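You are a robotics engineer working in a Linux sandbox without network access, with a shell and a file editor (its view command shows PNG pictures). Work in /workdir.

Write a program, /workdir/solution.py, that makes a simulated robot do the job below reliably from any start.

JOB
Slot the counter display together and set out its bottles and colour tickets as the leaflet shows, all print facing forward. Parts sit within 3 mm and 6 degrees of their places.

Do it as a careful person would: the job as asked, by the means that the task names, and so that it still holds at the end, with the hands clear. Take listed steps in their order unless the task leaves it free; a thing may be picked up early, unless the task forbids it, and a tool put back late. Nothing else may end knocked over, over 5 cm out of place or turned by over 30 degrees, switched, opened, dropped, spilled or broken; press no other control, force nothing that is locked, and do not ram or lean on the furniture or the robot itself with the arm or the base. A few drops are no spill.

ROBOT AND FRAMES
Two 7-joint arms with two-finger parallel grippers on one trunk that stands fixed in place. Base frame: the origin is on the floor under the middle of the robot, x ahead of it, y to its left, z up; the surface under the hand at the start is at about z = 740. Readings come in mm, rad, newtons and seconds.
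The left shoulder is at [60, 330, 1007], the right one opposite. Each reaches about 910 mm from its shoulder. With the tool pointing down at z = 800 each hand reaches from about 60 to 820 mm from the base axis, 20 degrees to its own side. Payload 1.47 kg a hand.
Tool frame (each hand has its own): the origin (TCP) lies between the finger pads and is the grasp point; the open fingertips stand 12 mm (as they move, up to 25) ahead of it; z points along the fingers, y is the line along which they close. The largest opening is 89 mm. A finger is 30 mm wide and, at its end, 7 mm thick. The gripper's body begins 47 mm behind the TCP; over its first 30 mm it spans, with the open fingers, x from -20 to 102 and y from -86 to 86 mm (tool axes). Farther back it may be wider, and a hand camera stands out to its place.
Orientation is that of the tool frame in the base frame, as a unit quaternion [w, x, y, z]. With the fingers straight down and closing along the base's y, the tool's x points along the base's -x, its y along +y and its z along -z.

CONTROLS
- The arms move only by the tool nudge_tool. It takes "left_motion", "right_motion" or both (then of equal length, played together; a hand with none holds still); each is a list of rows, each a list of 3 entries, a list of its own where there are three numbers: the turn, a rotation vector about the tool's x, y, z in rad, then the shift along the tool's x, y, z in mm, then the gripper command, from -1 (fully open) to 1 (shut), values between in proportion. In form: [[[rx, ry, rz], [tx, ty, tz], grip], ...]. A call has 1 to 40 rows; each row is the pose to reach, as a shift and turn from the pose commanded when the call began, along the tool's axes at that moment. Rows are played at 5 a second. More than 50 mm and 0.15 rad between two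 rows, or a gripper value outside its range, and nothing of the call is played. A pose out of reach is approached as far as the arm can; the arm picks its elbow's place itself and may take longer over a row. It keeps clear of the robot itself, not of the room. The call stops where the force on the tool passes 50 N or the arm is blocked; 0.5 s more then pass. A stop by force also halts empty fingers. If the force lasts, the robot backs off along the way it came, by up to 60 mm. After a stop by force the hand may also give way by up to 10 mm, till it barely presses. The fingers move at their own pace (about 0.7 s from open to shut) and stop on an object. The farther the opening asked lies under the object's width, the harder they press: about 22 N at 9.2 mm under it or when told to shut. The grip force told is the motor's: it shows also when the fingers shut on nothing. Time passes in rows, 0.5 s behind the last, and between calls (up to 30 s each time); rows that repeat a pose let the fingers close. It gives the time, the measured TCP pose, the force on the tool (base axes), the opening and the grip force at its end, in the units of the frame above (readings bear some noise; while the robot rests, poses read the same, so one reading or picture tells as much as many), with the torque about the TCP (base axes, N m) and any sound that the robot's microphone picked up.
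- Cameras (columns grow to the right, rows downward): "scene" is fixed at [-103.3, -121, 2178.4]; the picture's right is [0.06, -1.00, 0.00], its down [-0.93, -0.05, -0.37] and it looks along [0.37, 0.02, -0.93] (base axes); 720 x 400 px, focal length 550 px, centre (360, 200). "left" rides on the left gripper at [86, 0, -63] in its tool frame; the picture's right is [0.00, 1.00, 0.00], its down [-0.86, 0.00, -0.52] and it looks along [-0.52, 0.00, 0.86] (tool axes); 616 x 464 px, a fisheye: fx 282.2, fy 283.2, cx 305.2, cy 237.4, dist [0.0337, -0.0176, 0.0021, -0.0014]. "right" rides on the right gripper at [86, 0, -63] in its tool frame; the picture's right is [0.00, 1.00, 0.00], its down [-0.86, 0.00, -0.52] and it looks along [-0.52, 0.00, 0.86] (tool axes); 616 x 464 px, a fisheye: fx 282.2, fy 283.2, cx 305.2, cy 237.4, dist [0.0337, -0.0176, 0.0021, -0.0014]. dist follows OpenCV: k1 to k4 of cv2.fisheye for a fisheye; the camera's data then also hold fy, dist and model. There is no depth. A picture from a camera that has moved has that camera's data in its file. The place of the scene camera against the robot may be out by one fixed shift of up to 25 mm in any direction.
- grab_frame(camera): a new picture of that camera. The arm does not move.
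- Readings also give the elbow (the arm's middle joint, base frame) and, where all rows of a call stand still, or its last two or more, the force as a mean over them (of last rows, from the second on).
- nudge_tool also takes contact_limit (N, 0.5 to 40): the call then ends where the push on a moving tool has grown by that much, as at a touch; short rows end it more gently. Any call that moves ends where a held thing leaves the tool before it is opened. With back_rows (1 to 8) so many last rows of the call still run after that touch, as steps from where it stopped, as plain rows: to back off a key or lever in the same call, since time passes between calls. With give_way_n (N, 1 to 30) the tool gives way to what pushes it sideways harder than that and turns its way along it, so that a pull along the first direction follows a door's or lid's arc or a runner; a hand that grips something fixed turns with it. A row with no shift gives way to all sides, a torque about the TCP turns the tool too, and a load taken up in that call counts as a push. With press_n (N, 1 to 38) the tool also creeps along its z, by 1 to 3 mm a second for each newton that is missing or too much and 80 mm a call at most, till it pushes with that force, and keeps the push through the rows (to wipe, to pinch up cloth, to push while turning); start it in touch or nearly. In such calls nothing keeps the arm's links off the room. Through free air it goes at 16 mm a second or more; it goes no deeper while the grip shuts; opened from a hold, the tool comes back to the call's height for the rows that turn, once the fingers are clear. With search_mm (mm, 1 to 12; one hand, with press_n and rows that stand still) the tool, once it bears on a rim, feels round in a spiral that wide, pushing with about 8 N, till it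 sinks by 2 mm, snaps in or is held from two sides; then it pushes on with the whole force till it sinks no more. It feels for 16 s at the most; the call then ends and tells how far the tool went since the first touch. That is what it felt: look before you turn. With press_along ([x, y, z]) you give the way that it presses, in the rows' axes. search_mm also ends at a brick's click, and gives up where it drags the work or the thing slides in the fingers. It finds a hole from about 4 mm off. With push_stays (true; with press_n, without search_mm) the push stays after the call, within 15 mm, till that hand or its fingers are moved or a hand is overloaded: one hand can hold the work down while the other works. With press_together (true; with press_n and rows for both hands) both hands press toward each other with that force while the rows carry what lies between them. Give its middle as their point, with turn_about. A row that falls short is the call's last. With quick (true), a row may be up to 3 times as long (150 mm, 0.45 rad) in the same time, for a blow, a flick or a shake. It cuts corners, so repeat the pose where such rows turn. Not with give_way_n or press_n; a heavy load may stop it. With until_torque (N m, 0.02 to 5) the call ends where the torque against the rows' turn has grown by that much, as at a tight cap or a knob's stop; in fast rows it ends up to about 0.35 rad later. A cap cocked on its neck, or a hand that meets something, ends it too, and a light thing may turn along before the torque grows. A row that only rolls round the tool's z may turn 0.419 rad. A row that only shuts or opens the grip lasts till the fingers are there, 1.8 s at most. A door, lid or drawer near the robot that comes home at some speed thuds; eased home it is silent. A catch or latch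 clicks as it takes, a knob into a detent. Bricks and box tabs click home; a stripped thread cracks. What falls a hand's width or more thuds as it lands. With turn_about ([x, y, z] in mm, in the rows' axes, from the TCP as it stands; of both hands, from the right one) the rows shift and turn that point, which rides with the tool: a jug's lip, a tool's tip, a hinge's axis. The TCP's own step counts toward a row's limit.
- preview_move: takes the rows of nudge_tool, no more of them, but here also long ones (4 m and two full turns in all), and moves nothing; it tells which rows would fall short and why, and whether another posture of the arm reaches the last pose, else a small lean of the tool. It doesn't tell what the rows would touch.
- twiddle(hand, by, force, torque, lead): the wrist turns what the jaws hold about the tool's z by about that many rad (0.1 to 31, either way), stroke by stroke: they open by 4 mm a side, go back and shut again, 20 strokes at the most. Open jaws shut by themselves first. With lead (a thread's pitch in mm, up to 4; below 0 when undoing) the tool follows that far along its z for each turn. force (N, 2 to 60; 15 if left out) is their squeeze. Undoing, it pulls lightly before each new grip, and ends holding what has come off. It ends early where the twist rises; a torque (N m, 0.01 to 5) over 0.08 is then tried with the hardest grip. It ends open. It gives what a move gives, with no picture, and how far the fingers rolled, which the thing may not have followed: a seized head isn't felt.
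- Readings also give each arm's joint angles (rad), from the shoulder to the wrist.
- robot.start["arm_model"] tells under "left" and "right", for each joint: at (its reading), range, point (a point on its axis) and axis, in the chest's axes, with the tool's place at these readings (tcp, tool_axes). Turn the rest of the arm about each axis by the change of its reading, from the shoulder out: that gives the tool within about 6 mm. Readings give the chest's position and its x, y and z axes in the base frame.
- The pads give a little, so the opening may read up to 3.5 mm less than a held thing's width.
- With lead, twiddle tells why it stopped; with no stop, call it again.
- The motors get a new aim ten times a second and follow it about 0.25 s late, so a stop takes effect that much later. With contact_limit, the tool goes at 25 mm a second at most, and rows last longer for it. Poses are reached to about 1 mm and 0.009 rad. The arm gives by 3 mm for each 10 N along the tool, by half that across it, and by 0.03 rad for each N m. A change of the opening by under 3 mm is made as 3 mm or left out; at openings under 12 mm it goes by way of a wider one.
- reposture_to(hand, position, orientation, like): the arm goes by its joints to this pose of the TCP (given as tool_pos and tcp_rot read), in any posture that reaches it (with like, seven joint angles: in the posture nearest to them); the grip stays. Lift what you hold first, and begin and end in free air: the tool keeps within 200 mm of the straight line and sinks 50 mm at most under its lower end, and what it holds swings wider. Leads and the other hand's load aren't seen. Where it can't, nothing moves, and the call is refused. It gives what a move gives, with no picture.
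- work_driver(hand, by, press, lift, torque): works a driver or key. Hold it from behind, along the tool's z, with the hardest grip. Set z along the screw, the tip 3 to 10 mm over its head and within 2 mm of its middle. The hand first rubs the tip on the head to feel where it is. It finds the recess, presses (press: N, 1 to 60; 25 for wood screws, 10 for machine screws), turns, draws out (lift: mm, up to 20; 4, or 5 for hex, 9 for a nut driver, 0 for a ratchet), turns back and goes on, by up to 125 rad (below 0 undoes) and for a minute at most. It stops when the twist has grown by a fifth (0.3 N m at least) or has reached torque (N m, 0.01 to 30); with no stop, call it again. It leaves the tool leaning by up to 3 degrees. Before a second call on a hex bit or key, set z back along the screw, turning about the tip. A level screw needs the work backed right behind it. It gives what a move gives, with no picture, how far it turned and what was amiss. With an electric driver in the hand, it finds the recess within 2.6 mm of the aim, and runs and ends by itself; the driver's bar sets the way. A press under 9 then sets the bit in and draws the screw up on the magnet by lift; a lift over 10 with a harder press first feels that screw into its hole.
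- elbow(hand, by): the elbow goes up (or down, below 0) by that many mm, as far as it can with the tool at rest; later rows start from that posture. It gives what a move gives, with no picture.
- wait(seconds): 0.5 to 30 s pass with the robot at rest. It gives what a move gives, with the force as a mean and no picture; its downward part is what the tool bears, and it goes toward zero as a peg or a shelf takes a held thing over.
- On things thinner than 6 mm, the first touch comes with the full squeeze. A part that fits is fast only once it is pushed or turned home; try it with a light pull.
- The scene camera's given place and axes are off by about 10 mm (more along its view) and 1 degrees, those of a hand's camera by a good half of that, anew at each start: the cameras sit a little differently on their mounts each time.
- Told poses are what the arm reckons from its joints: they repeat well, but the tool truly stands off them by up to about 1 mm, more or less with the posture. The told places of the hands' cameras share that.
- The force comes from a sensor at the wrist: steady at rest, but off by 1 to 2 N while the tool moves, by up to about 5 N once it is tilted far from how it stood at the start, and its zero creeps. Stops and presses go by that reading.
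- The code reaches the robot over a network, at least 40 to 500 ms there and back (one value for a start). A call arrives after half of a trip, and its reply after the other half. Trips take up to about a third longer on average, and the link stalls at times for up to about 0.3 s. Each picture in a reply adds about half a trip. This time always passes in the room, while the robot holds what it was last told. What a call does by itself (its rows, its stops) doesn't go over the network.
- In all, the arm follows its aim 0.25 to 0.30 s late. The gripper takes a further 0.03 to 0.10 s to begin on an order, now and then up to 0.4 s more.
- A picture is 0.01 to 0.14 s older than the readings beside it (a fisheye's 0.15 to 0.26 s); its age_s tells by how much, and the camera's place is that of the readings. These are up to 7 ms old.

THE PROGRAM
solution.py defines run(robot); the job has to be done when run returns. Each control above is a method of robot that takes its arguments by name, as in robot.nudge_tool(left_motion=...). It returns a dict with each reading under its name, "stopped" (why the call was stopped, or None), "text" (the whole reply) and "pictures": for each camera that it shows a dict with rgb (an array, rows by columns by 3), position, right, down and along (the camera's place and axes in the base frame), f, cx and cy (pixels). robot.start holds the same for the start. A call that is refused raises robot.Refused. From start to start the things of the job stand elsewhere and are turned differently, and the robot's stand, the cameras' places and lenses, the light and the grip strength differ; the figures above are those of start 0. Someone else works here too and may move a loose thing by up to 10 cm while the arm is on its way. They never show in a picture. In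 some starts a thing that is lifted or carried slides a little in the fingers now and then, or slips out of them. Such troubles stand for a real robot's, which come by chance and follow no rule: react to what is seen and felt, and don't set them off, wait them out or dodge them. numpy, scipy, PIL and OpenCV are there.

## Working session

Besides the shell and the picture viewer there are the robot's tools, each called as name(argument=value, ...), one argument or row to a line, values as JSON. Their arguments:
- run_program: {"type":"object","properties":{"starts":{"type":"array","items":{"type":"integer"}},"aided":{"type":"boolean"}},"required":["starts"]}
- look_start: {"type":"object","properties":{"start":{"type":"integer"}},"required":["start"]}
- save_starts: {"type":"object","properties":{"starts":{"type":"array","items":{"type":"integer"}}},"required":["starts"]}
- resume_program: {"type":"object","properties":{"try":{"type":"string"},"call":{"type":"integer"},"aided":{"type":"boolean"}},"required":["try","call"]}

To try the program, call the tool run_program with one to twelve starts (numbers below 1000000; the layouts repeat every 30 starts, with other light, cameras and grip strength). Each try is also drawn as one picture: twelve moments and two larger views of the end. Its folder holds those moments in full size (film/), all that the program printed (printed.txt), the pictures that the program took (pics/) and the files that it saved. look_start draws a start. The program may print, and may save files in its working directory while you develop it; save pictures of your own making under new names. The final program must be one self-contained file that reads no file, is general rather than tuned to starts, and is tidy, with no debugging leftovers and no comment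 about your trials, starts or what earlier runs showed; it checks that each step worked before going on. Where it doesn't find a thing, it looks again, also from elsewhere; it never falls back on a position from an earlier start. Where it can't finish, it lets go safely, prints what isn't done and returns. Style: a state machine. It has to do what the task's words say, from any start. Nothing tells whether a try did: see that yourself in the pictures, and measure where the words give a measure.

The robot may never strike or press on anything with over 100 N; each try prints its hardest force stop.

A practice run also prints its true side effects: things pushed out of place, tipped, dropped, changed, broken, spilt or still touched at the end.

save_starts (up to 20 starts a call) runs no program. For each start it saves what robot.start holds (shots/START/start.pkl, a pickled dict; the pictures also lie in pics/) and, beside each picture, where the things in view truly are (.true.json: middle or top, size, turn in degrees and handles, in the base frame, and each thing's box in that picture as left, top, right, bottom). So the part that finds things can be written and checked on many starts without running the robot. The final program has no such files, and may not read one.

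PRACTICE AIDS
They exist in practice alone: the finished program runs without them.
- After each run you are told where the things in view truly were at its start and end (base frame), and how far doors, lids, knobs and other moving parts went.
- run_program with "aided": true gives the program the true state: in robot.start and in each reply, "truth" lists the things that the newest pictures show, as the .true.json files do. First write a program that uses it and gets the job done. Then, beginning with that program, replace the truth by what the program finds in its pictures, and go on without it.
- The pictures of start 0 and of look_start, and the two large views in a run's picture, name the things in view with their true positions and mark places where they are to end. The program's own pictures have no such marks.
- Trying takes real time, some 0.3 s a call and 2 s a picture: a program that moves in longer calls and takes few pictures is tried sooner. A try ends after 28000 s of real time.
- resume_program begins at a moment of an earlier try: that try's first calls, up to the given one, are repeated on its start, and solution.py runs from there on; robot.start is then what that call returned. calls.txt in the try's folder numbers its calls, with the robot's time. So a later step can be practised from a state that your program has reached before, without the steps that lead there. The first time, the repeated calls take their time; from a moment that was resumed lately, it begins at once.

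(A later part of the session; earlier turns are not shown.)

run_program(
  starts=[100,101,102,103,104,105,106,107,108,109,110,111],
)

```text
start 100: the program ran to its end; ended at 4201 s after 1813 calls; force stops 0; side effects: none; picture: runs/020_start100/film.png
truly, at the start (base frame, mm): stepped side panel middle [652.0, -25.0, 819.0], turned -90.0 degrees; stepped side panel middle [652.0, -71.0, 819.0], turned -90.0 degrees; tall header sign middle [725.0, 435.0, 828.0], turned -90.0 degrees; low front sign middle [690.0, 435.0, 770.0], turned -90.0 degrees; cross rail middle [652.0, 435.0, 764.0], turned -90.0 degrees; cross rail middle [614.0, 435.0, 764.0], turned -90.0 degrees; cream display tier middle [548.0, 435.0, 754.0], turned -90.0 degrees; small dummy bottle middle [524.0, -31.0, 800.0], turned -90.0 degrees; small dummy bottle middle [476.0, -33.0, 800.0], turned 4.0 degrees; small dummy bottle middle [472.0, -87.0, 800.0], turned 47.0 degrees; small dummy bottle middle [508.0, -258.0, 800.0], turned -47.0 degrees; gold display tier middle [466.0, 435.0, 754.0], turned -90.0 degrees; tall dummy bottle middle [741.0, -260.0, 812.0], turned -87.0 degrees; tall dummy bottle middle [722.0, -198.0, 812.0], turned -161.0 degrees; tall dummy bottle middle [593.0, -256.0, 812.0], turned 44.0 degrees; tall dummy bottle middle [500.0, -192.0, 812.0], turned 14.0 degrees
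truly, at the end (base frame, mm): stepped side panel middle [642.0, 257.0, 825.0], turned -90.0 degrees; stepped side panel middle [642.0, 33.0, 825.0], turned -90.0 degrees; tall header sign middle [709.0, 145.0, 930.0], turned -90.0 degrees; low front sign middle [690.0, 435.0, 770.0], turned -90.0 degrees; cross rail middle [652.0, 435.0, 764.0], turned -90.0 degrees; cross rail middle [628.0, 436.0, 761.0], turned -90.0 degrees; cream display tier middle [605.0, 146.0, 806.0], turned -90.0 degrees; small dummy bottle middle [605.0, 224.0, 856.0], turned -90.0 degrees; small dummy bottle middle [605.0, 172.0, 856.0], turned 3.0 degrees; small dummy bottle middle [606.0, 120.0, 856.0], turned 47.0 degrees; small dummy bottle middle [605.0, 68.0, 856.0], turned -47.0 degrees; gold display tier middle [665.0, 145.0, 842.0], turned -90.0 degrees; tall dummy bottle middle [852.0, -16.0, 758.0], turned -34.0 degrees; tall dummy bottle middle [665.0, 171.0, 904.0], turned -161.0 degrees; tall dummy bottle middle [665.0, 120.0, 904.0], turned 44.0 degrees; tall dummy bottle middle [665.0, 68.0, 904.0], turned -1.0 degrees
the white ticket was not found
the white ticket was not found
not done: middle rail, rear rail, front sign, tall amber bottle, white ticket

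start 101: the program ran to its end; ended at 2710 s after 1328 calls; force stops 0; side effects: none; picture: runs/020_start101/film.png
truly, at the start (base frame, mm): stepped side panel middle [552.0, -25.0, 819.0], turned -90.0 degrees; stepped side panel middle [552.0, -71.0, 819.0], turned -90.0 degrees; tall header sign middle [625.0, 435.0, 828.0], turned -90.0 degrees; low front sign middle [590.0, 435.0, 770.0], turned -90.0 degrees; cross rail middle [552.0, 435.0, 764.0], turned -90.0 degrees; cross rail middle [514.0, 435.0, 764.0], turned -90.0 degrees; cream display tier middle [448.0, 435.0, 754.0], turned -90.0 degrees; small dummy bottle middle [366.0, -75.0, 800.0], turned -136.0 degrees; small dummy bottle middle [359.0, -5.0, 800.0], turned 151.0 degrees; small dummy bottle middle [340.0, 69.0, 800.0], turned 93.0 degrees; small dummy bottle middle [525.0, -288.0, 800.0], turned -94.0 degrees; gold display tier middle [366.0, 435.0, 754.0], turned -90.0 degrees; tall dummy bottle middle [612.0, -274.0, 812.0], turned -77.0 degrees; tall dummy bottle middle [616.0, -169.0, 812.0], turned -5.0 degrees; tall dummy bottle middle [468.0, -233.0, 812.0], turned 77.0 degrees; tall dummy bottle middle [355.0, -187.0, 812.0], turned -25.0 degrees
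truly, at the end (base frame, mm): stepped side panel middle [542.0, 257.0, 825.0], turned -90.0 degrees; stepped side panel middle [542.0, 33.0, 825.0], turned -90.0 degrees; tall header sign middle [609.0, 145.0, 930.0], turned -90.0 degrees; low front sign middle [533.0, 433.0, 770.0], turned -85.0 degrees; cross rail middle [582.0, 145.0, 820.0], turned -90.0 degrees; cross rail middle [522.0, 145.0, 784.0], turned -90.0 degrees; cream display tier middle [505.0, 146.0, 806.0], turned -90.0 degrees; small dummy bottle middle [504.0, 223.0, 856.0], turned -136.0 degrees; small dummy bottle middle [505.0, 171.0, 856.0], turned 151.0 degrees; small dummy bottle middle [505.0, 120.0, 856.0], turned 92.0 degrees; small dummy bottle middle [504.0, 68.0, 856.0], turned -91.0 degrees; gold display tier middle [566.0, 145.0, 842.0], turned -90.0 degrees; tall dummy bottle middle [566.0, 224.0, 904.0], turned -78.0 degrees; tall dummy bottle middle [566.0, 171.0, 904.0], turned -4.0 degrees; tall dummy bottle middle [566.0, 120.0, 904.0], turned 78.0 degrees; tall dummy bottle middle [566.0, 68.0, 904.0], turned 34.0 degrees
not done: front sign

start 102: the program ran to its end; ended at 1680 s after 1034 calls; force stops 0; side effects: none; picture: runs/020_start102/film.png
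truly, at the start (base frame, mm): stepped side panel middle [552.0, -175.0, 819.0], turned -90.0 degrees; stepped side panel middle [552.0, -221.0, 819.0], turned -90.0 degrees; tall header sign middle [625.0, 285.0, 828.0], turned -90.0 degrees; low front sign middle [590.0, 285.0, 770.0], turned -90.0 degrees; cross rail middle [552.0, 285.0, 764.0], turned -90.0 degrees; cross rail middle [514.0, 285.0, 764.0], turned -90.0 degrees; cream display tier middle [433.0, 277.0, 754.0], turned -89.0 degrees; small dummy bottle middle [414.0, -222.0, 800.0], turned -106.0 degrees; small dummy bottle middle [404.0, 8.0, 800.0], turned -96.0 degrees; small dummy bottle middle [532.0, -274.0, 800.0], turned 49.0 degrees; small dummy bottle middle [408.0, -336.0, 800.0], turned 160.0 degrees; gold display tier middle [366.0, 285.0, 754.0], turned -90.0 degrees; tall dummy bottle middle [482.0, -345.0, 812.0], turned -157.0 degrees; tall dummy bottle middle [592.0, -293.0, 812.0], turned -90.0 degrees; tall dummy bottle middle [490.0, -423.0, 812.0], turned 141.0 degrees; tall dummy bottle middle [636.0, -359.0, 812.0], turned 118.0 degrees
truly, at the end (base frame, mm): stepped side panel middle [542.0, 107.0, 825.0], turned -90.0 degrees; stepped side panel middle [542.0, -117.0, 825.0], turned -90.0 degrees; tall header sign middle [609.0, -5.0, 930.0], turned -90.0 degrees; low front sign middle [472.0, -5.0, 790.0], turned -90.0 degrees; cross rail middle [582.0, -5.0, 820.0], turned -90.0 degrees; cross rail middle [522.0, -5.0, 784.0], turned -90.0 degrees; cream display tier middle [505.0, -5.0, 806.0], turned -90.0 degrees; small dummy bottle middle [506.0, 74.0, 856.0], turned -106.0 degrees; small dummy bottle middle [505.0, 21.0, 856.0], turned -96.0 degrees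; small dummy bottle middle [505.0, -30.0, 856.0], turned 49.0 degrees; small dummy bottle middle [504.0, -83.0, 856.0], turned 159.0 degrees; gold display tier middle [565.0, -5.0, 842.0], turned -90.0 degrees; tall dummy bottle middle [565.0, 73.0, 904.0], turned -157.0 degrees; tall dummy bottle middle [565.0, 21.0, 904.0], turned -90.0 degrees; tall dummy bottle middle [565.0, -31.0, 904.0], turned 141.0 degrees; tall dummy bottle middle [564.0, -83.0, 904.0], turned 118.0 degrees
the display is complete

start 103: the program ran to its end; ended at 1352 s after 830 calls; force stops 0; side effects: none; picture: runs/020_start103/film.png
truly, at the start (base frame, mm): stepped side panel middle [652.0, -125.0, 819.0], turned -90.0 degrees; stepped side panel middle [652.0, -171.0, 819.0], turned -90.0 degrees; tall header sign middle [725.0, 335.0, 828.0], turned -90.0 degrees; low front sign middle [690.0, 335.0, 770.0], turned -90.0 degrees; cross rail middle [652.0, 335.0, 764.0], turned -90.0 degrees; cross rail middle [614.0, 335.0, 764.0], turned -90.0 degrees; cream display tier middle [544.0, 379.0, 754.0], turned -90.0 degrees; small dummy bottle middle [524.0, -131.0, 800.0], turned -90.0 degrees; small dummy bottle middle [458.0, -131.0, 800.0], turned -90.0 degrees; small dummy bottle middle [580.0, -382.0, 800.0], turned 90.0 degrees; small dummy bottle middle [441.0, -68.0, 800.0], turned -86.0 degrees; gold display tier middle [457.0, 302.0, 754.0], turned -97.0 degrees; tall dummy bottle middle [434.0, -252.0, 812.0], turned 101.0 degrees; tall dummy bottle middle [650.0, -228.0, 812.0], turned -145.0 degrees; tall dummy bottle middle [501.0, -333.0, 812.0], turned 79.0 degrees; tall dummy bottle middle [735.0, -355.0, 812.0], turned -161.0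 degrees
truly, at the end (base frame, mm): stepped side panel middle [642.0, 157.0, 825.0], turned -90.0 degrees; stepped side panel middle [642.0, -67.0, 825.0], turned -90.0 degrees; tall header sign middle [709.0, 45.0, 930.0], turned -90.0 degrees; low front sign middle [573.0, 45.0, 790.0], turned -90.0 degrees; cross rail middle [622.0, 45.0, 784.0], turned -90.0 degrees; cream display tier middle [605.0, 45.0, 806.0], turned -90.0 degrees; small dummy bottle middle [604.0, 124.0, 856.0], turned -90.0 degrees; small dummy bottle middle [604.0, 72.0, 856.0], turned -90.0 degrees; small dummy bottle middle [605.0, 20.0, 856.0], turned 90.0 degrees; small dummy bottle middle [605.0, -32.0, 856.0], turned -86.0 degrees; gold display tier middle [665.0, 46.0, 842.0], turned -90.0 degrees; tall dummy bottle middle [664.0, 123.0, 904.0], turned 100.0 degrees; tall dummy bottle middle [665.0, 72.0, 904.0], turned -146.0 degrees; tall dummy bottle middle [665.0, 20.0, 904.0], turned 79.0 degrees; tall dummy bottle middle [665.0, -32.0, 904.0], turned -161.0 degrees; colour ticket middle [549.0, 123.0, 770.0], turned -90.0 degrees
the display is complete

start 104: the program ran to its end; ended at 1543 s after 901 calls; force stops 0; side effects: none; picture: runs/020_start104/film.png
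truly, at the start (base frame, mm): stepped side panel middle [602.0, -125.0, 819.0], turned -90.0 degrees; stepped side panel middle [602.0, -171.0, 819.0], turned -90.0 degrees; tall header sign middle [675.0, 335.0, 828.0], turned -90.0 degrees; low front sign middle [640.0, 335.0, 770.0], turned -90.0 degrees; cross rail middle [602.0, 335.0, 764.0], turned -90.0 degrees; cross rail middle [564.0, 335.0, 764.0], turned -90.0 degrees; cream display tier middle [498.0, 335.0, 754.0], turned -90.0 degrees; small dummy bottle middle [474.0, -131.0, 800.0], turned -90.0 degrees; small dummy bottle middle [422.0, -106.0, 800.0], turned -10.0 degrees; small dummy bottle middle [420.0, -289.0, 800.0], turned 66.0 degrees; small dummy bottle middle [499.0, -324.0, 800.0], turned -18.0 degrees; gold display tier middle [396.0, 426.0, 754.0], turned -80.0 degrees; tall dummy bottle middle [567.0, -321.0, 812.0], turned 40.0 degrees; tall dummy bottle middle [663.0, -247.0, 812.0], turned 129.0 degrees; tall dummy bottle middle [555.0, -387.0, 812.0], turned -129.0 degrees; tall dummy bottle middle [680.0, -358.0, 812.0], turned 40.0 degrees
truly, at the end (base frame, mm): stepped side panel middle [592.0, 157.0, 825.0], turned -90.0 degrees; stepped side panel middle [592.0, -67.0, 825.0], turned -90.0 degrees; tall header sign middle [659.0, 45.0, 930.0], turned -90.0 degrees; low front sign middle [522.0, 45.0, 790.0], turned -90.0 degrees; cross rail middle [632.0, 45.0, 820.0], turned -90.0 degrees; cross rail middle [572.0, 45.0, 784.0], turned -90.0 degrees; cream display tier middle [555.0, 45.0, 806.0], turned -90.0 degrees; small dummy bottle middle [554.0, 123.0, 856.0], turned -91.0 degrees; small dummy bottle middle [554.0, 72.0, 856.0], turned -11.0 degrees;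 small dummy bottle middle [554.0, 20.0, 856.0], turned 66.0 degrees; small dummy bottle middle [554.0, -32.0, 856.0], turned -17.0 degrees; gold display tier middle [615.0, 44.0, 842.0], turned -90.0 degrees; tall dummy bottle middle [615.0, 122.0, 904.0], turned 40.0 degrees; tall dummy bottle middle [615.0, 71.0, 904.0], turned 129.0 degrees; tall dummy bottle middle [616.0, 18.0, 904.0], turned -129.0 degrees; tall dummy bottle middle [616.0, -33.0, 904.0], turned 40.0 degrees
the display is complete

start 105: the program ran to its end; ended at 1621 s after 1026 calls; force stops 0; side effects: none; picture: runs/020_start105/film.png
truly, at the start (base frame, mm): stepped side panel middle [602.0, -75.0, 819.0], turned -90.0 degrees; stepped side panel middle [602.0, -121.0, 819.0], turned -90.0 degrees; tall header sign middle [675.0, 385.0, 828.0], turned -90.0 degrees; low front sign middle [640.0, 385.0, 770.0], turned -90.0 degrees; cross rail middle [602.0, 385.0, 764.0], turned -90.0 degrees; cross rail middle [564.0, 385.0, 764.0], turned -90.0 degrees; cream display tier middle [498.0, 385.0, 754.0], turned -90.0 degrees; small dummy bottle middle [474.0, -81.0, 800.0], turned -90.0 degrees; small dummy bottle middle [408.0, -81.0, 800.0], turned -90.0 degrees; small dummy bottle middle [656.0, -334.0, 800.0], turned -45.0 degrees; small dummy bottle middle [371.0, 51.0, 800.0], turned -174.0 degrees; gold display tier middle [416.0, 385.0, 754.0], turned -90.0 degrees; tall dummy bottle middle [529.0, -305.0, 812.0], turned -14.0 degrees; tall dummy bottle middle [684.0, -167.0, 812.0], turned -155.0 degrees; tall dummy bottle middle [432.0, -247.0, 812.0], turned 28.0 degrees; tall dummy bottle middle [546.0, -164.0, 812.0], turned -143.0 degrees
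truly, at the end (base frame, mm): stepped side panel middle [592.0, 207.0, 825.0], turned -90.0 degrees; stepped side panel middle [592.0, -17.0, 825.0], turned -90.0 degrees; tall header sign middle [658.0, 96.0, 930.0], turned -90.0 degrees; low front sign middle [522.0, 95.0, 790.0], turned -90.0 degrees; cross rail middle [631.0, 95.0, 820.0], turned -90.0 degrees; cross rail middle [571.0, 95.0, 784.0], turned -90.0 degrees; cream display tier middle [555.0, 95.0, 806.0], turned -90.0 degrees; small dummy bottle middle [554.0, 173.0, 856.0], turned -90.0 degrees; small dummy bottle middle [555.0, 120.0, 856.0], turned -90.0 degrees; small dummy bottle middle [554.0, 68.0, 856.0], turned -45.0 degrees; small dummy bottle middle [554.0, 16.0, 856.0], turned -175.0 degrees; gold display tier middle [614.0, 95.0, 842.0], turned -90.0 degrees; tall dummy bottle middle [614.0, 173.0, 904.0], turned -10.0 degrees; tall dummy bottle middle [615.0, 121.0, 904.0], turned -152.0 degrees; tall dummy bottle middle [615.0, 69.0, 904.0], turned 28.0 degrees; tall dummy bottle middle [615.0, 17.0, 904.0], turned -143.0 degrees
the display is complete

start 106: the program ran to its end; ended at 1511 s after 847 calls; force stops 0; side effects: none; picture: runs/020_start106/film.png
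truly, at the start (base frame, mm): stepped side panel middle [702.0, -175.0, 819.0], turned -90.0 degrees; stepped side panel middle [702.0, -221.0, 819.0], turned -90.0 degrees; tall header sign middle [775.0, 285.0, 828.0], turned -90.0 degrees; low front sign middle [740.0, 285.0, 770.0], turned -90.0 degrees; cross rail middle [702.0, 285.0, 764.0], turned -90.0 degrees; cross rail middle [664.0, 285.0, 764.0], turned -90.0 degrees; cream display tier middle [598.0, 285.0, 754.0], turned -90.0 degrees; small dummy bottle middle [574.0, -181.0, 800.0], turned -90.0 degrees; small dummy bottle middle [508.0, -181.0, 800.0], turned -90.0 degrees; small dummy bottle middle [649.0, -337.0, 800.0], turned -42.0 degrees; small dummy bottle middle [476.0, -261.0, 800.0], turned 20.0 degrees; gold display tier middle [482.0, 326.0, 754.0], turned 86.0 degrees; tall dummy bottle middle [569.0, -294.0, 812.0], turned 67.0 degrees; tall dummy bottle middle [787.0, -309.0, 812.0], turned -138.0 degrees; tall dummy bottle middle [491.0, -322.0, 812.0], turned 168.0 degrees; tall dummy bottle middle [472.0, -37.0, 812.0], turned 0.0 degrees
truly, at the end (base frame, mm): stepped side panel middle [692.0, 108.0, 825.0], turned -90.0 degrees; stepped side panel middle [692.0, -116.0, 825.0], turned -90.0 degrees; tall header sign middle [759.0, -5.0, 930.0], turned -90.0 degrees; low front sign middle [622.0, -5.0, 790.0], turned -90.0 degrees; cross rail middle [672.0, -4.0, 784.0], turned -90.0 degrees; cream display tier middle [655.0, -4.0, 806.0], turned -90.0 degrees; small dummy bottle middle [655.0, 74.0, 856.0], turned -90.0 degrees; small dummy bottle middle [654.0, 22.0, 856.0], turned -90.0 degrees; small dummy bottle middle [654.0, -30.0, 856.0], turned -42.0 degrees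; small dummy bottle middle [654.0, -82.0, 856.0], turned 20.0 degrees; gold display tier middle [715.0, -5.0, 842.0], turned 90.0 degrees; tall dummy bottle middle [715.0, 73.0, 904.0], turned 66.0 degrees; tall dummy bottle middle [714.0, 21.0, 904.0], turned -138.0 degrees; tall dummy bottle middle [714.0, -30.0, 904.0], turned 167.0 degrees; tall dummy bottle middle [715.0, -82.0, 904.0], turned 0.0 degrees; colour ticket middle [599.0, 74.0, 770.0], turned -90.0 degrees
the display is complete

start 107: the program ran to its end; ended at 1623 s after 951 calls; force stops 0; side effects: none; picture: runs/020_start107/film.png
truly, at the start (base frame, mm): stepped side panel middle [552.0, -75.0, 819.0], turned -90.0 degrees; stepped side panel middle [552.0, -121.0, 819.0], turned -90.0 degrees; tall header sign middle [625.0, 385.0, 828.0], turned -90.0 degrees; low front sign middle [590.0, 385.0, 770.0], turned -90.0 degrees; cross rail middle [552.0, 385.0, 764.0], turned -90.0 degrees; cross rail middle [514.0, 385.0, 764.0], turned -90.0 degrees; cream display tier middle [448.0, 385.0, 754.0], turned -90.0 degrees; small dummy bottle middle [424.0, -81.0, 800.0], turned -90.0 degrees; small dummy bottle middle [358.0, -81.0, 800.0], turned -90.0 degrees; small dummy bottle middle [502.0, -329.0, 800.0], turned 135.0 degrees; small dummy bottle middle [321.0, -8.0, 800.0], turned 30.0 degrees; gold display tier middle [347.0, 463.0, 754.0], turned 98.0 degrees; tall dummy bottle middle [629.0, -298.0, 812.0], turned 149.0 degrees; tall dummy bottle middle [593.0, -231.0, 812.0], turned 131.0 degrees; tall dummy bottle middle [323.0, -223.0, 812.0], turned -67.0 degrees; tall dummy bottle middle [458.0, -238.0, 812.0], turned 156.0 degrees
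truly, at the end (base frame, mm): stepped side panel middle [542.0, 207.0, 825.0], turned -90.0 degrees; stepped side panel middle [542.0, -17.0, 825.0], turned -90.0 degrees; tall header sign middle [609.0, 95.0, 930.0], turned -90.0 degrees; low front sign middle [472.0, 95.0, 790.0], turned -90.0 degrees; cross rail middle [582.0, 95.0, 820.0], turned -90.0 degrees; cross rail middle [522.0, 95.0, 784.0], turned -90.0 degrees; cream display tier middle [505.0, 96.0, 806.0], turned -90.0 degrees; small dummy bottle middle [504.0, 174.0, 856.0], turned -90.0 degrees; small dummy bottle middle [505.0, 122.0, 856.0], turned -90.0 degrees; small dummy bottle middle [504.0, 70.0, 856.0], turned 135.0 degrees; small dummy bottle middle [505.0, 17.0, 856.0], turned 30.0 degrees; gold display tier middle [564.0, 96.0, 842.0], turned 90.0 degrees; tall dummy bottle middle [564.0, 174.0, 904.0], turned 149.0 degrees; tall dummy bottle middle [564.0, 122.0, 904.0], turned 131.0 degrees; tall dummy bottle middle [564.0, 69.0, 904.0], turned -53.0 degrees; tall dummy bottle middle [565.0, 18.0, 904.0], turned 156.0 degrees
the display is complete

start 108: the program ran to its end; ended at 1866 s after 958 calls; force stops 0; side effects: none; picture: runs/020_start108/film.png
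truly, at the start (base frame, mm): stepped side panel middle [652.0, -25.0, 819.0], turned -90.0 degrees; stepped side panel middle [652.0, -71.0, 819.0], turned -90.0 degrees; tall header sign middle [725.0, 435.0, 828.0], turned -90.0 degrees; low front sign middle [690.0, 435.0, 770.0], turned -90.0 degrees; cross rail middle [652.0, 435.0, 764.0], turned -90.0 degrees; cross rail middle [614.0, 435.0, 764.0], turned -90.0 degrees; cream display tier middle [548.0, 435.0, 754.0], turned -90.0 degrees; small dummy bottle middle [524.0, -31.0, 800.0], turned -90.0 degrees; small dummy bottle middle [458.0, -31.0, 800.0], turned -90.0 degrees; small dummy bottle middle [480.0, -205.0, 800.0], turned -116.0 degrees; small dummy bottle middle [458.0, -128.0, 800.0], turned -33.0 degrees; gold display tier middle [466.0, 435.0, 754.0], turned -90.0 degrees; tall dummy bottle middle [621.0, -136.0, 812.0], turned -66.0 degrees; tall dummy bottle middle [692.0, -143.0, 812.0], turned -90.0 degrees; tall dummy bottle middle [590.0, -228.0, 812.0], turned -115.0 degrees; tall dummy bottle middle [721.0, -222.0, 812.0], turned 169.0 degrees
truly, at the end (base frame, mm): stepped side panel middle [642.0, 257.0, 825.0], turned -90.0 degrees; stepped side panel middle [642.0, 33.0, 825.0], turned -90.0 degrees; tall header sign middle [708.0, 145.0, 930.0], turned -90.0 degrees; low front sign middle [572.0, 145.0, 790.0], turned -90.0 degrees; cross rail middle [622.0, 145.0, 784.0], turned -90.0 degrees; cream display tier middle [604.0, 145.0, 806.0], turned -90.0 degrees; small dummy bottle middle [604.0, 223.0, 856.0], turned -90.0 degrees; small dummy bottle middle [604.0, 171.0, 856.0], turned -90.0 degrees; small dummy bottle middle [604.0, 119.0, 856.0], turned -115.0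 degrees; small dummy bottle middle [604.0, 67.0, 856.0], turned -32.0 degrees; gold display tier middle [665.0, 144.0, 842.0], turned -90.0 degrees; tall dummy bottle middle [665.0, 222.0, 904.0], turned -66.0 degrees; tall dummy bottle middle [665.0, 170.0, 904.0], turned -60.0 degrees; tall dummy bottle middle [664.0, 119.0, 904.0], turned -115.0 degrees; tall dummy bottle middle [665.0, 67.0, 904.0], turned 169.0 degrees; colour ticket middle [549.0, 223.0, 770.0], turned -90.0 degrees
the display is complete

start 109: the program ran to its end; ended at 1920 s after 1008 calls; force stops 0; side effects: none; picture: runs/020_start109/film.png
truly, at the start (base frame, mm): stepped side panel middle [552.0, -125.0, 819.0], turned -90.0 degrees; stepped side panel middle [552.0, -171.0, 819.0], turned -90.0 degrees; tall header sign middle [625.0, 335.0, 828.0], turned -90.0 degrees; low front sign middle [590.0, 335.0, 770.0], turned -90.0 degrees; cross rail middle [552.0, 335.0, 764.0], turned -90.0 degrees; cross rail middle [514.0, 335.0, 764.0], turned -90.0 degrees; cream display tier middle [448.0, 335.0, 754.0], turned -90.0 degrees; small dummy bottle middle [377.0, -114.0, 800.0], turned 86.0 degrees; small dummy bottle middle [362.0, -165.0, 800.0], turned 23.0 degrees; small dummy bottle middle [412.0, -336.0, 800.0], turned -4.0 degrees; small dummy bottle middle [369.0, -273.0, 800.0], turned 72.0 degrees; gold display tier middle [347.0, 320.0, 754.0], turned -101.0 degrees; tall dummy bottle middle [519.0, -476.0, 758.0], turned 0.0 degrees; tall dummy bottle middle [554.0, -242.0, 812.0], turned -150.0 degrees; tall dummy bottle middle [479.0, -269.0, 812.0], turned 145.0 degrees; tall dummy bottle middle [613.0, -388.0, 812.0], turned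 -106.0 degrees
truly, at the end (base frame, mm): stepped side panel middle [542.0, 157.0, 825.0], turned -90.0 degrees; stepped side panel middle [542.0, -67.0, 825.0], turned -90.0 degrees; tall header sign middle [608.0, 45.0, 930.0], turned -90.0 degrees; low front sign middle [472.0, 45.0, 790.0], turned -90.0 degrees; cross rail middle [581.0, 45.0, 820.0], turned -90.0 degrees; cross rail middle [521.0, 45.0, 784.0], turned -90.0 degrees; cream display tier middle [504.0, 44.0, 806.0], turned -90.0 degrees; small dummy bottle middle [504.0, 122.0, 856.0], turned 85.0 degrees; small dummy bottle middle [505.0, 70.0, 856.0], turned 23.0 degrees; small dummy bottle middle [504.0, 18.0, 856.0], turned -4.0 degrees; small dummy bottle middle [504.0, -34.0, 856.0], turned 88.0 degrees; gold display tier middle [564.0, 45.0, 842.0], turned 90.0 degrees; tall dummy bottle middle [565.0, 123.0, 904.0], turned -177.0 degrees; tall dummy bottle middle [564.0, 71.0, 904.0], turned -150.0 degrees; tall dummy bottle middle [565.0, 18.0, 904.0], turned 145.0 degrees; tall dummy bottle middle [563.0, -33.0, 904.0], turned -106.0 degrees
the display is complete

start 110: the program ran to its end; ended at 2330 s after 1351 calls; force stops 0; side effects: none; picture: runs/020_start110/film.png
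truly, at the start (base frame, mm): stepped side panel middle [602.0, -175.0, 819.0], turned -90.0 degrees; stepped side panel middle [602.0, -221.0, 819.0], turned -90.0 degrees; tall header sign middle [675.0, 285.0, 828.0], turned -90.0 degrees; low front sign middle [640.0, 285.0, 770.0], turned -90.0 degrees; cross rail middle [602.0, 285.0, 764.0], turned -90.0 degrees; cross rail middle [564.0, 285.0, 764.0], turned -90.0 degrees; cream display tier middle [498.0, 285.0, 754.0], turned -90.0 degrees; small dummy bottle middle [455.0, -103.0, 800.0], turned -7.0 degrees; small dummy bottle middle [416.0, -229.0, 800.0], turned -32.0 degrees; small dummy bottle middle [384.0, -17.0, 800.0], turned -174.0 degrees; small dummy bottle middle [554.0, -417.0, 800.0], turned 163.0 degrees; gold display tier middle [402.0, 335.0, 754.0], turned 95.0 degrees; tall dummy bottle middle [477.0, -405.0, 812.0], turned 99.0 degrees; tall dummy bottle middle [687.0, -306.0, 812.0], turned -150.0 degrees; tall dummy bottle middle [612.0, -432.0, 812.0], turned 122.0 degrees; tall dummy bottle middle [365.0, -300.0, 812.0], turned -95.0 degrees
truly, at the end (base frame, mm): stepped side panel middle [592.0, 107.0, 825.0], turned -90.0 degrees; stepped side panel middle [592.0, -117.0, 825.0], turned -90.0 degrees; tall header sign middle [659.0, -5.0, 930.0], turned -90.0 degrees; low front sign middle [522.0, -4.0, 790.0], turned -90.0 degrees; cross rail middle [632.0, -5.0, 820.0], turned -90.0 degrees; cross rail middle [571.0, -5.0, 784.0], turned -90.0 degrees; cream display tier middle [554.0, -4.0, 806.0], turned -90.0 degrees; small dummy bottle middle [555.0, 74.0, 856.0], turned -6.0 degrees; small dummy bottle middle [554.0, 22.0, 856.0], turned -32.0 degrees; small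 dummy bottle middle [555.0, -30.0, 856.0], turned -175.0 degrees; small dummy bottle middle [554.0, -82.0, 856.0], turned 163.0 degrees; gold display tier middle [615.0, -5.0, 842.0], turned 90.0 degrees; tall dummy bottle middle [614.0, 73.0, 904.0], turned 99.0 degrees; tall dummy bottle middle [615.0, 21.0, 904.0], turned -150.0 degrees; tall dummy bottle middle [615.0, -31.0, 904.0], turned 121.0 degrees; tall dummy bottle middle [615.0, -84.0, 904.0], turned -94.0 degrees
the display is complete

start 111: the program ran to its end; ended at 1863 s after 976 calls; force stops 0; side effects: none; picture: runs/020_start111/film.png
truly, at the start (base frame, mm): stepped side panel middle [652.0, -75.0, 819.0], turned -90.0 degrees; stepped side panel middle [652.0, -121.0, 819.0], turned -90.0 degrees; tall header sign middle [725.0, 385.0, 828.0], turned -90.0 degrees; low front sign middle [690.0, 385.0, 770.0], turned -90.0 degrees; cross rail middle [652.0, 385.0, 764.0], turned -90.0 degrees; cross rail middle [614.0, 385.0, 764.0], turned -90.0 degrees; cream display tier middle [548.0, 385.0, 754.0], turned -90.0 degrees; small dummy bottle middle [524.0, -81.0, 800.0], turned -90.0 degrees; small dummy bottle middle [458.0, -81.0, 800.0], turned -90.0 degrees; small dummy bottle middle [414.0, 108.0, 800.0], turned -34.0 degrees; small dummy bottle middle [621.0, -398.0, 756.0], turned 7.0 degrees; gold display tier middle [446.0, 409.0, 754.0], turned 92.0 degrees; tall dummy bottle middle [505.0, -307.0, 812.0], turned 122.0 degrees; tall dummy bottle middle [692.0, -193.0, 812.0], turned -90.0 degrees; tall dummy bottle middle [675.0, -332.0, 812.0], turned 79.0 degrees; tall dummy bottle middle [741.0, -294.0, 812.0], turned -56.0 degrees
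truly, at the end (base frame, mm): stepped side panel middle [642.0, 207.0, 825.0], turned -90.0 degrees; stepped side panel middle [642.0, -17.0, 825.0], turned -90.0 degrees; tall header sign middle [709.0, 95.0, 930.0], turned -90.0 degrees; low front sign middle [572.0, 95.0, 790.0], turned -90.0 degrees; cross rail middle [682.0, 95.0, 820.0], turned -90.0 degrees; cross rail middle [622.0, 95.0, 784.0], turned -90.0 degrees; cream display tier middle [605.0, 95.0, 806.0], turned -90.0 degrees; small dummy bottle middle [605.0, 173.0, 856.0], turned -90.0 degrees; small dummy bottle middle [604.0, 121.0, 856.0], turned -90.0 degrees; small dummy bottle middle [604.0, 69.0, 856.0], turned -34.0 degrees; small dummy bottle middle [604.0, 18.0, 856.0], turned 79.0 degrees; gold display tier middle [665.0, 96.0, 842.0], turned 90.0 degrees; tall dummy bottle middle [665.0, 174.0, 904.0], turned 122.0 degrees; tall dummy bottle middle [665.0, 122.0, 904.0], turned -90.0 degrees; tall dummy bottle middle [665.0, 70.0, 904.0], turned 79.0 degrees; tall dummy bottle middle [664.0, 19.0, 904.0], turned -57.0 degrees
the display is complete
```

```bash
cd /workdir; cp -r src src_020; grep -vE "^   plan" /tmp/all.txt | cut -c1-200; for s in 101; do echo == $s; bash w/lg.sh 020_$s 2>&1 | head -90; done
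```

```text
L4 [532.  95.] undone [] troubles 0 clock 1457 cpu 36 sw 64 75 (7, 1) {}
L6 [582. 145.] undone [] troubles 0 clock 1509 cpu 39 sw 61 46 (6, 1) {}
L10 [632. 145.] undone [] troubles 0 clock 1373 cpu 43 sw 50 30 (10, 1) {}
L11 [532. 145.] undone [] troubles 0 clock 1571 cpu 50 sw 55 57 (10, 1) {}
L12 [532.  -5.] undone [] troubles 0 clock 1348 cpu 50 sw 65 52 (10, 1) {'limit': (8, 'right', '', 'raise_arms')}
L13 [632.  45.] undone [] troubles 0 clock 1276 cpu 48 sw 68 36 (9, 1) {}
L14 [582.  45.] undone [] troubles 0 clock 1429 cpu 44 sw 62 54 (7, 1) {}
L15 [582.  95.] undone [] troubles 0 clock 1426 cpu 54 sw 66 54 (8, 1) {}
L16 [682.  -5.] undone [] troubles 0 clock 1205 cpu 324 sw 58 23 (5, 1) {}
L17 [532.  95.] undone [] troubles 0 clock 1420 cpu 408 sw 59 63 (7, 1) {}
L18 [632. 145.] undone [] troubles 0 clock 1406 cpu 132 sw 50 26 (10, 1) {'limit': (3, 'left', '', 'raise_arms')}
L19 [532.  45.] undone [] troubles 0 clock 1500 cpu 59 sw 55 60 (13, 2) {}
L20 [582.  -5.] undone [] troubles 0 clock 1334 cpu 28 sw 62 52 (6, 1) {}
L21 [632.  95.] undone [] troubles 0 clock 1471 cpu 40 sw 51 61 (7, 1) {}
L22 [582.  -5.] undone [] troubles 0 clock 1354 cpu 27 sw 55 39 (6, 1) {'limit': (8, 'right', '', 'raise_arms')}
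L23 [682.  95.] undone [] troubles 0 clock 1295 cpu 33 sw 57 28 (7, 1) {}
L24 [532.  -5.] undone [] troubles 0 clock 1420 cpu 35 sw 69 57 (11, 1) {'limit': (9, 'right', '', 'raise_arms')}
L25 [582.  45.] undone [] troubles 0 clock 1513 cpu 43 sw 62 66 (7, 1) {}
L26 [582. 145.] undone [] troubles 0 clock 1453 cpu 35 sw 61 36 (6, 1) {}
L27 [532.  45.] undone [] troubles 0 clock 1376 cpu 31 sw 78 51 (10, 1) {'limit': (10, 'right', 'right side panel', 'approach')}
L28 [682.  -5.] undone [] troubles 0 clock 1260 cpu 28 sw 58 26 (6, 1) {}
L29 [482. -55.] undone [] troubles 0 clock 1521 cpu 26 sw 65 88 (7, 1) {'limit': (3, 'right', '', 'raise_arms')}
== 101
 610 #309 f21 inspect 2 0.79 header sign mv [-0.7  1.1 -0.2] [0.  5.1 0. ] [-19.1 291.1 -18.2] r[0.  5.1 0. ] 
 610 #309 misfit 1.28 5.14 header sign
 736 #373 TROUBLE the front sign does not go in
     [front sign: 11 contacts]
 796 #412 TROUBLE the front sign does not go in
     [front sign: 12 contacts]
 802 #415 == put_back front sign real 1540
 808 #418 STOP stopped in row 4 (left hand): the held thing left the tool; the commanded pose is now the measured o
 808 #418 SOUND heard: thud
 808 #418 TROUBLE the front sign left the fingers
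 830 #430 == search front sign real 1569
 855 #442 found front sign [-0.43] None
 873 #451 found front sign [0.0, 0.0, -0.51] None
 894 #460 found front sign [-0.31] None
 936 #477 found front sign [-0.4] None
 956 #486 found front sign [0.06] None
 996 #514 found front sign [0.1, -0.49] [-54.  262.6 105.1] r[-13.2 136.8  94.9] 
1102 #559 found front sign [-0.79] [-21.  290.8 -12.3] r[ -25.    -0.2 -178.2] 
1127 #568 f32 close 7 0.85 front sign mv [-0.2 -0.1 41.6] [179.9  -0.   -1.9] [ -9.3 291.   27.6] r[  -0.  -165.2    0.1] 
1162 #577 NOTE back off front sign
1167 #579 == search front sign real 1948
1200 #592 found front sign [0.5, -0.51] None
1223 #605 found front sign [0.5, 0.03, -0.5] None
1246 #614 found front sign [0.0, 0.06] None
1286 #629 found front sign [0.4, -0.47] None
1305 #638 found front sign [0.4, 0.06] None
1340 #661 found front sign [0.31, -0.78] [-20.3 291.2 -14.2] r[-1.3 12.1 -0.5] 
1369 #670 f40 close 7 0.88 front sign mv [ 6.2 -1.5 41.3] [   1.3 -173.4   -2.1] [ -5.6 290.5  24.9] r[   0.2 -161.3   -0.3] 
1369 #670 NOTE no relay
1369 #670 TROUBLE there is no way to grasp the front sign
1381 #676 NOTE no relay
1381 #676 TROUBLE there is no way to grasp the front sign
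1381 #676 NOTE no relay
1381 #676 TROUBLE there is no way to grasp the front sign
1381 #676 NOTE no relay
1381 #676 TROUBLE there is no way to grasp the front sign
1381 #676 NOTE no relay
1381 #676 TROUBLE there is no way to grasp the front sign
1899 #924 TROUBLE there is no way to grasp the tall black bottle
    (x5 more)
     [blue ticket: 5 contacts]
     [black ticket: 5 contacts]
2626 #1303 NOTE no relay
2626 #1303 TROUBLE there is no way to grasp the front sign
2647 #1307 NOTE no relay
2647 #1307 TROUBLE there is no way to grasp the front sign
2647 #1307 NOTE no relay
2647 #1307 TROUBLE there is no way to grasp the front sign
2709 #1328 END ['front sign'] troubles 17 pics 185 real 3999
```

View /workdir/runs/020_start101/film.png

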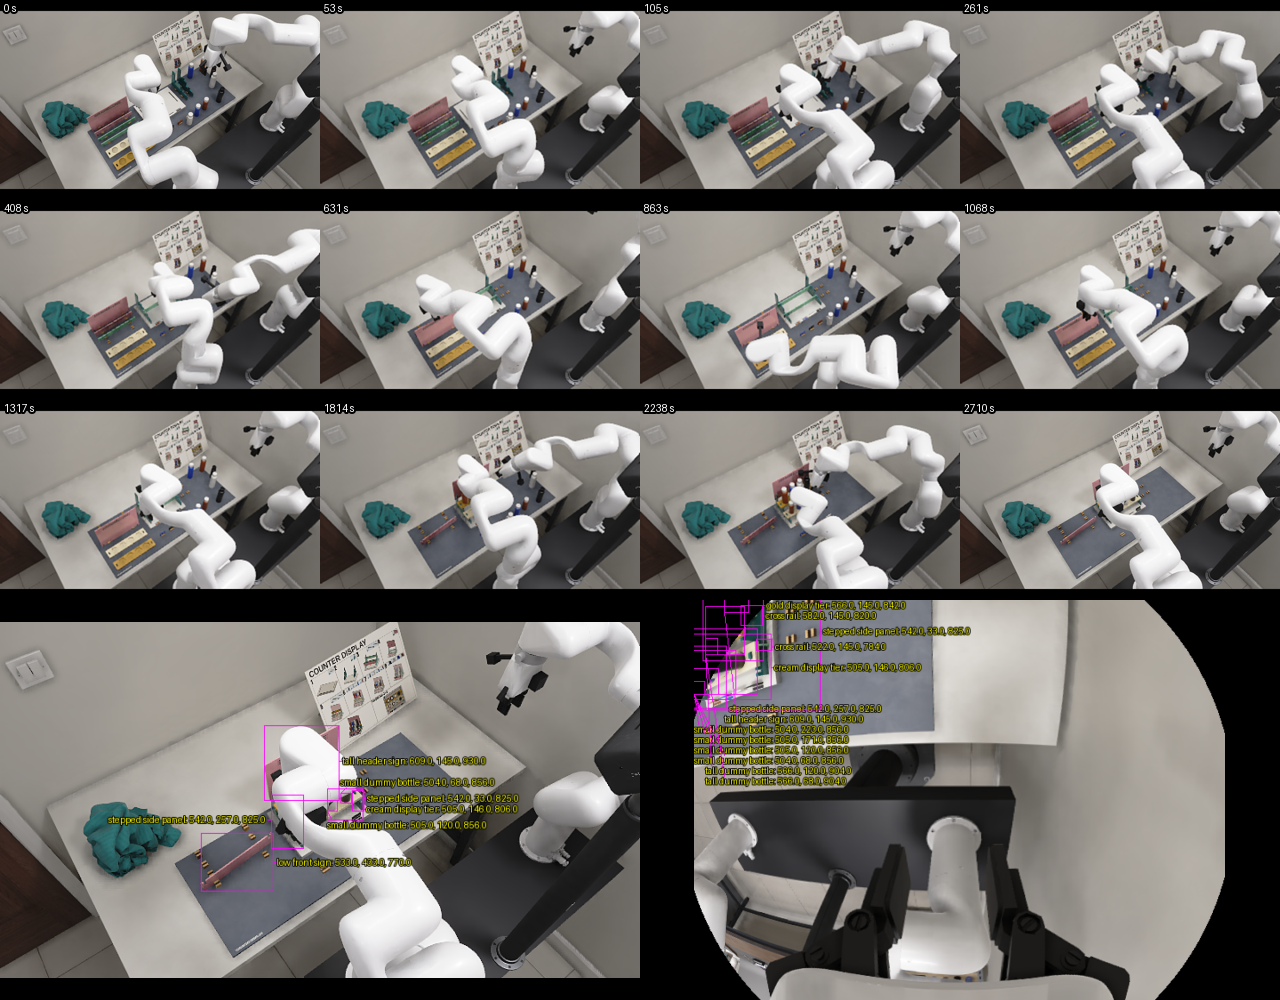

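```bash
cd /workdir; awk '$1>=611 && $1<=830' runs/020_start101/log.txt | cut -c1-170
```

```text
 637 #317 plan front sign 0 15.5 left [ -0. -10.  41.] -90 -90 4  lean 40 0
 649 #322 f22 hover 1 0.94 moved [-0.7 -2.1 -0. ] [-0.   0.6  0. ] [ 56.8 288.  -17.8] r[-0.   0.3  0. ] 
 659 #326 closed 4.1 4 [0.3, -0.3, 0.0]
 688 #344 f23 held 1 0.79 moved [-1.1 -0.  -0.7] [ 0.4 -0.2 -0.5]  l:-0.2 r:0.4
 700 #350   low 18 [0. 0.] MET [-0.4  0.9 22.8] [5. 2. 2.]
 707 #354   low 2 [0. 0.] MET [ 0.3 -0.6 11.9] [ 8. -6. -0.]
 709 #355   low 8.4 [0. 0.] MET [ 0.3 -0.9 11.9] [-1.  2.  2.]
 712 #357   low 11.2 [1. 0.] MET [ 0.3 -1.  11.9] [-3.  4.  0.]
 713 #358   low 8.4 [0.3 0. ] MET [ 0.4 -1.  11.8] [-3. -1. -0.]
 717 #361   low 8.4 [-0.8  0. ] MET [-0.8 -0.6 11.3] [-4.  1. -4.]
 722 #364   low 8.4 [-0.5  0. ] MET [-0.1 -0.3 10.9] [-3.  6. -5.]
 726 #367   low 8.4 [-0.2  0. ] MET [-0.4  0.3 11.1] [-1.  0. -1.]
 730 #369   low 11.2 [3.2 0. ] MET [-0.1 -0.4 11. ] [-1.  0. -1.]
 731 #370   low 8.4 [-0.1  0. ] MET [-0.2  0.2 11.2] [-1.  0. -1.]
 736 #373   low 8.4 [-1.5  0. ] MET [-1.2 -0.3 10.5] [ 3. -5.  1.]
 736 #373 TROUBLE the front sign does not go in
 736 #373 == recover front sign real 1376
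 749 #383 f24 held 2 0.66 moved [0.2 0.6 0.6] [-0.9  0.2  0.6]  l:-0.2 r:0.6
 764 #391   low 2 [0. 0.] MET [0.1 0.4 9.7] [-1.  2.  3.]
 768 #393   low 2 [0. 0.] MET [-0.1 -0.4  4.5] [0. 2. 0.]
 769 #394   low 1.0 [0. 0.] MET [ 0.  -0.6  4.2] [-1. -2.  5.]
 773 #397   low 1.0 [0.2 0. ] MET [ 0.2 -0.6  4.3] [-4. -3.  0.]
 775 #398   low 3.8 [ 0.2 -0.6] MET [-0.2 -0.5  4.2] [ 1.  1. -5.]
 778 #400   low 1.0 [0.2 0. ] MET [ 0.2 -0.4  4.2] [-1. -3.  1.]
 782 #403   low 1.0 [0.2 0. ] MET [ 0.3 -0.5  4.1] [-6. -0. -2.]
 787 #406   low 1.0 [0.1 0. ] MET [-0.2 -0.4  4.4] [-8.  3. -4.]
 790 #408   low 3.8 [3.2 0. ] MET [-0.2 -0.4  4.1] [-7.  7. -1.]
 791 #409   low 1.0 [-0.2  0. ] MET [-0.2 -0.4  4.1] [-7.  7. -1.]
 795 #411   low 3.8 [-3.2  0. ] MET [-0.9 -0.1  4.3] [-9. -7. -0.]
 796 #412   low 1.0 [-0.9  0. ] MET [-0.8 -0.2  4.2] [-9. -7. -0.]
 796 #412 TROUBLE the front sign does not go in
 796 #412 == recover front sign real 1527
 802 #415 == put_back front sign real 1540
 808 #418 STOP stopped in row 4 (left hand): the held thing left the tool; the commanded pose is now the measured o
 808 #418 SOUND heard: thud
 808 #418 TROUBLE the front sign left the fingers
 808 #418 == recover front sign real 1551
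 830 #430 == search front sign real 1569
```

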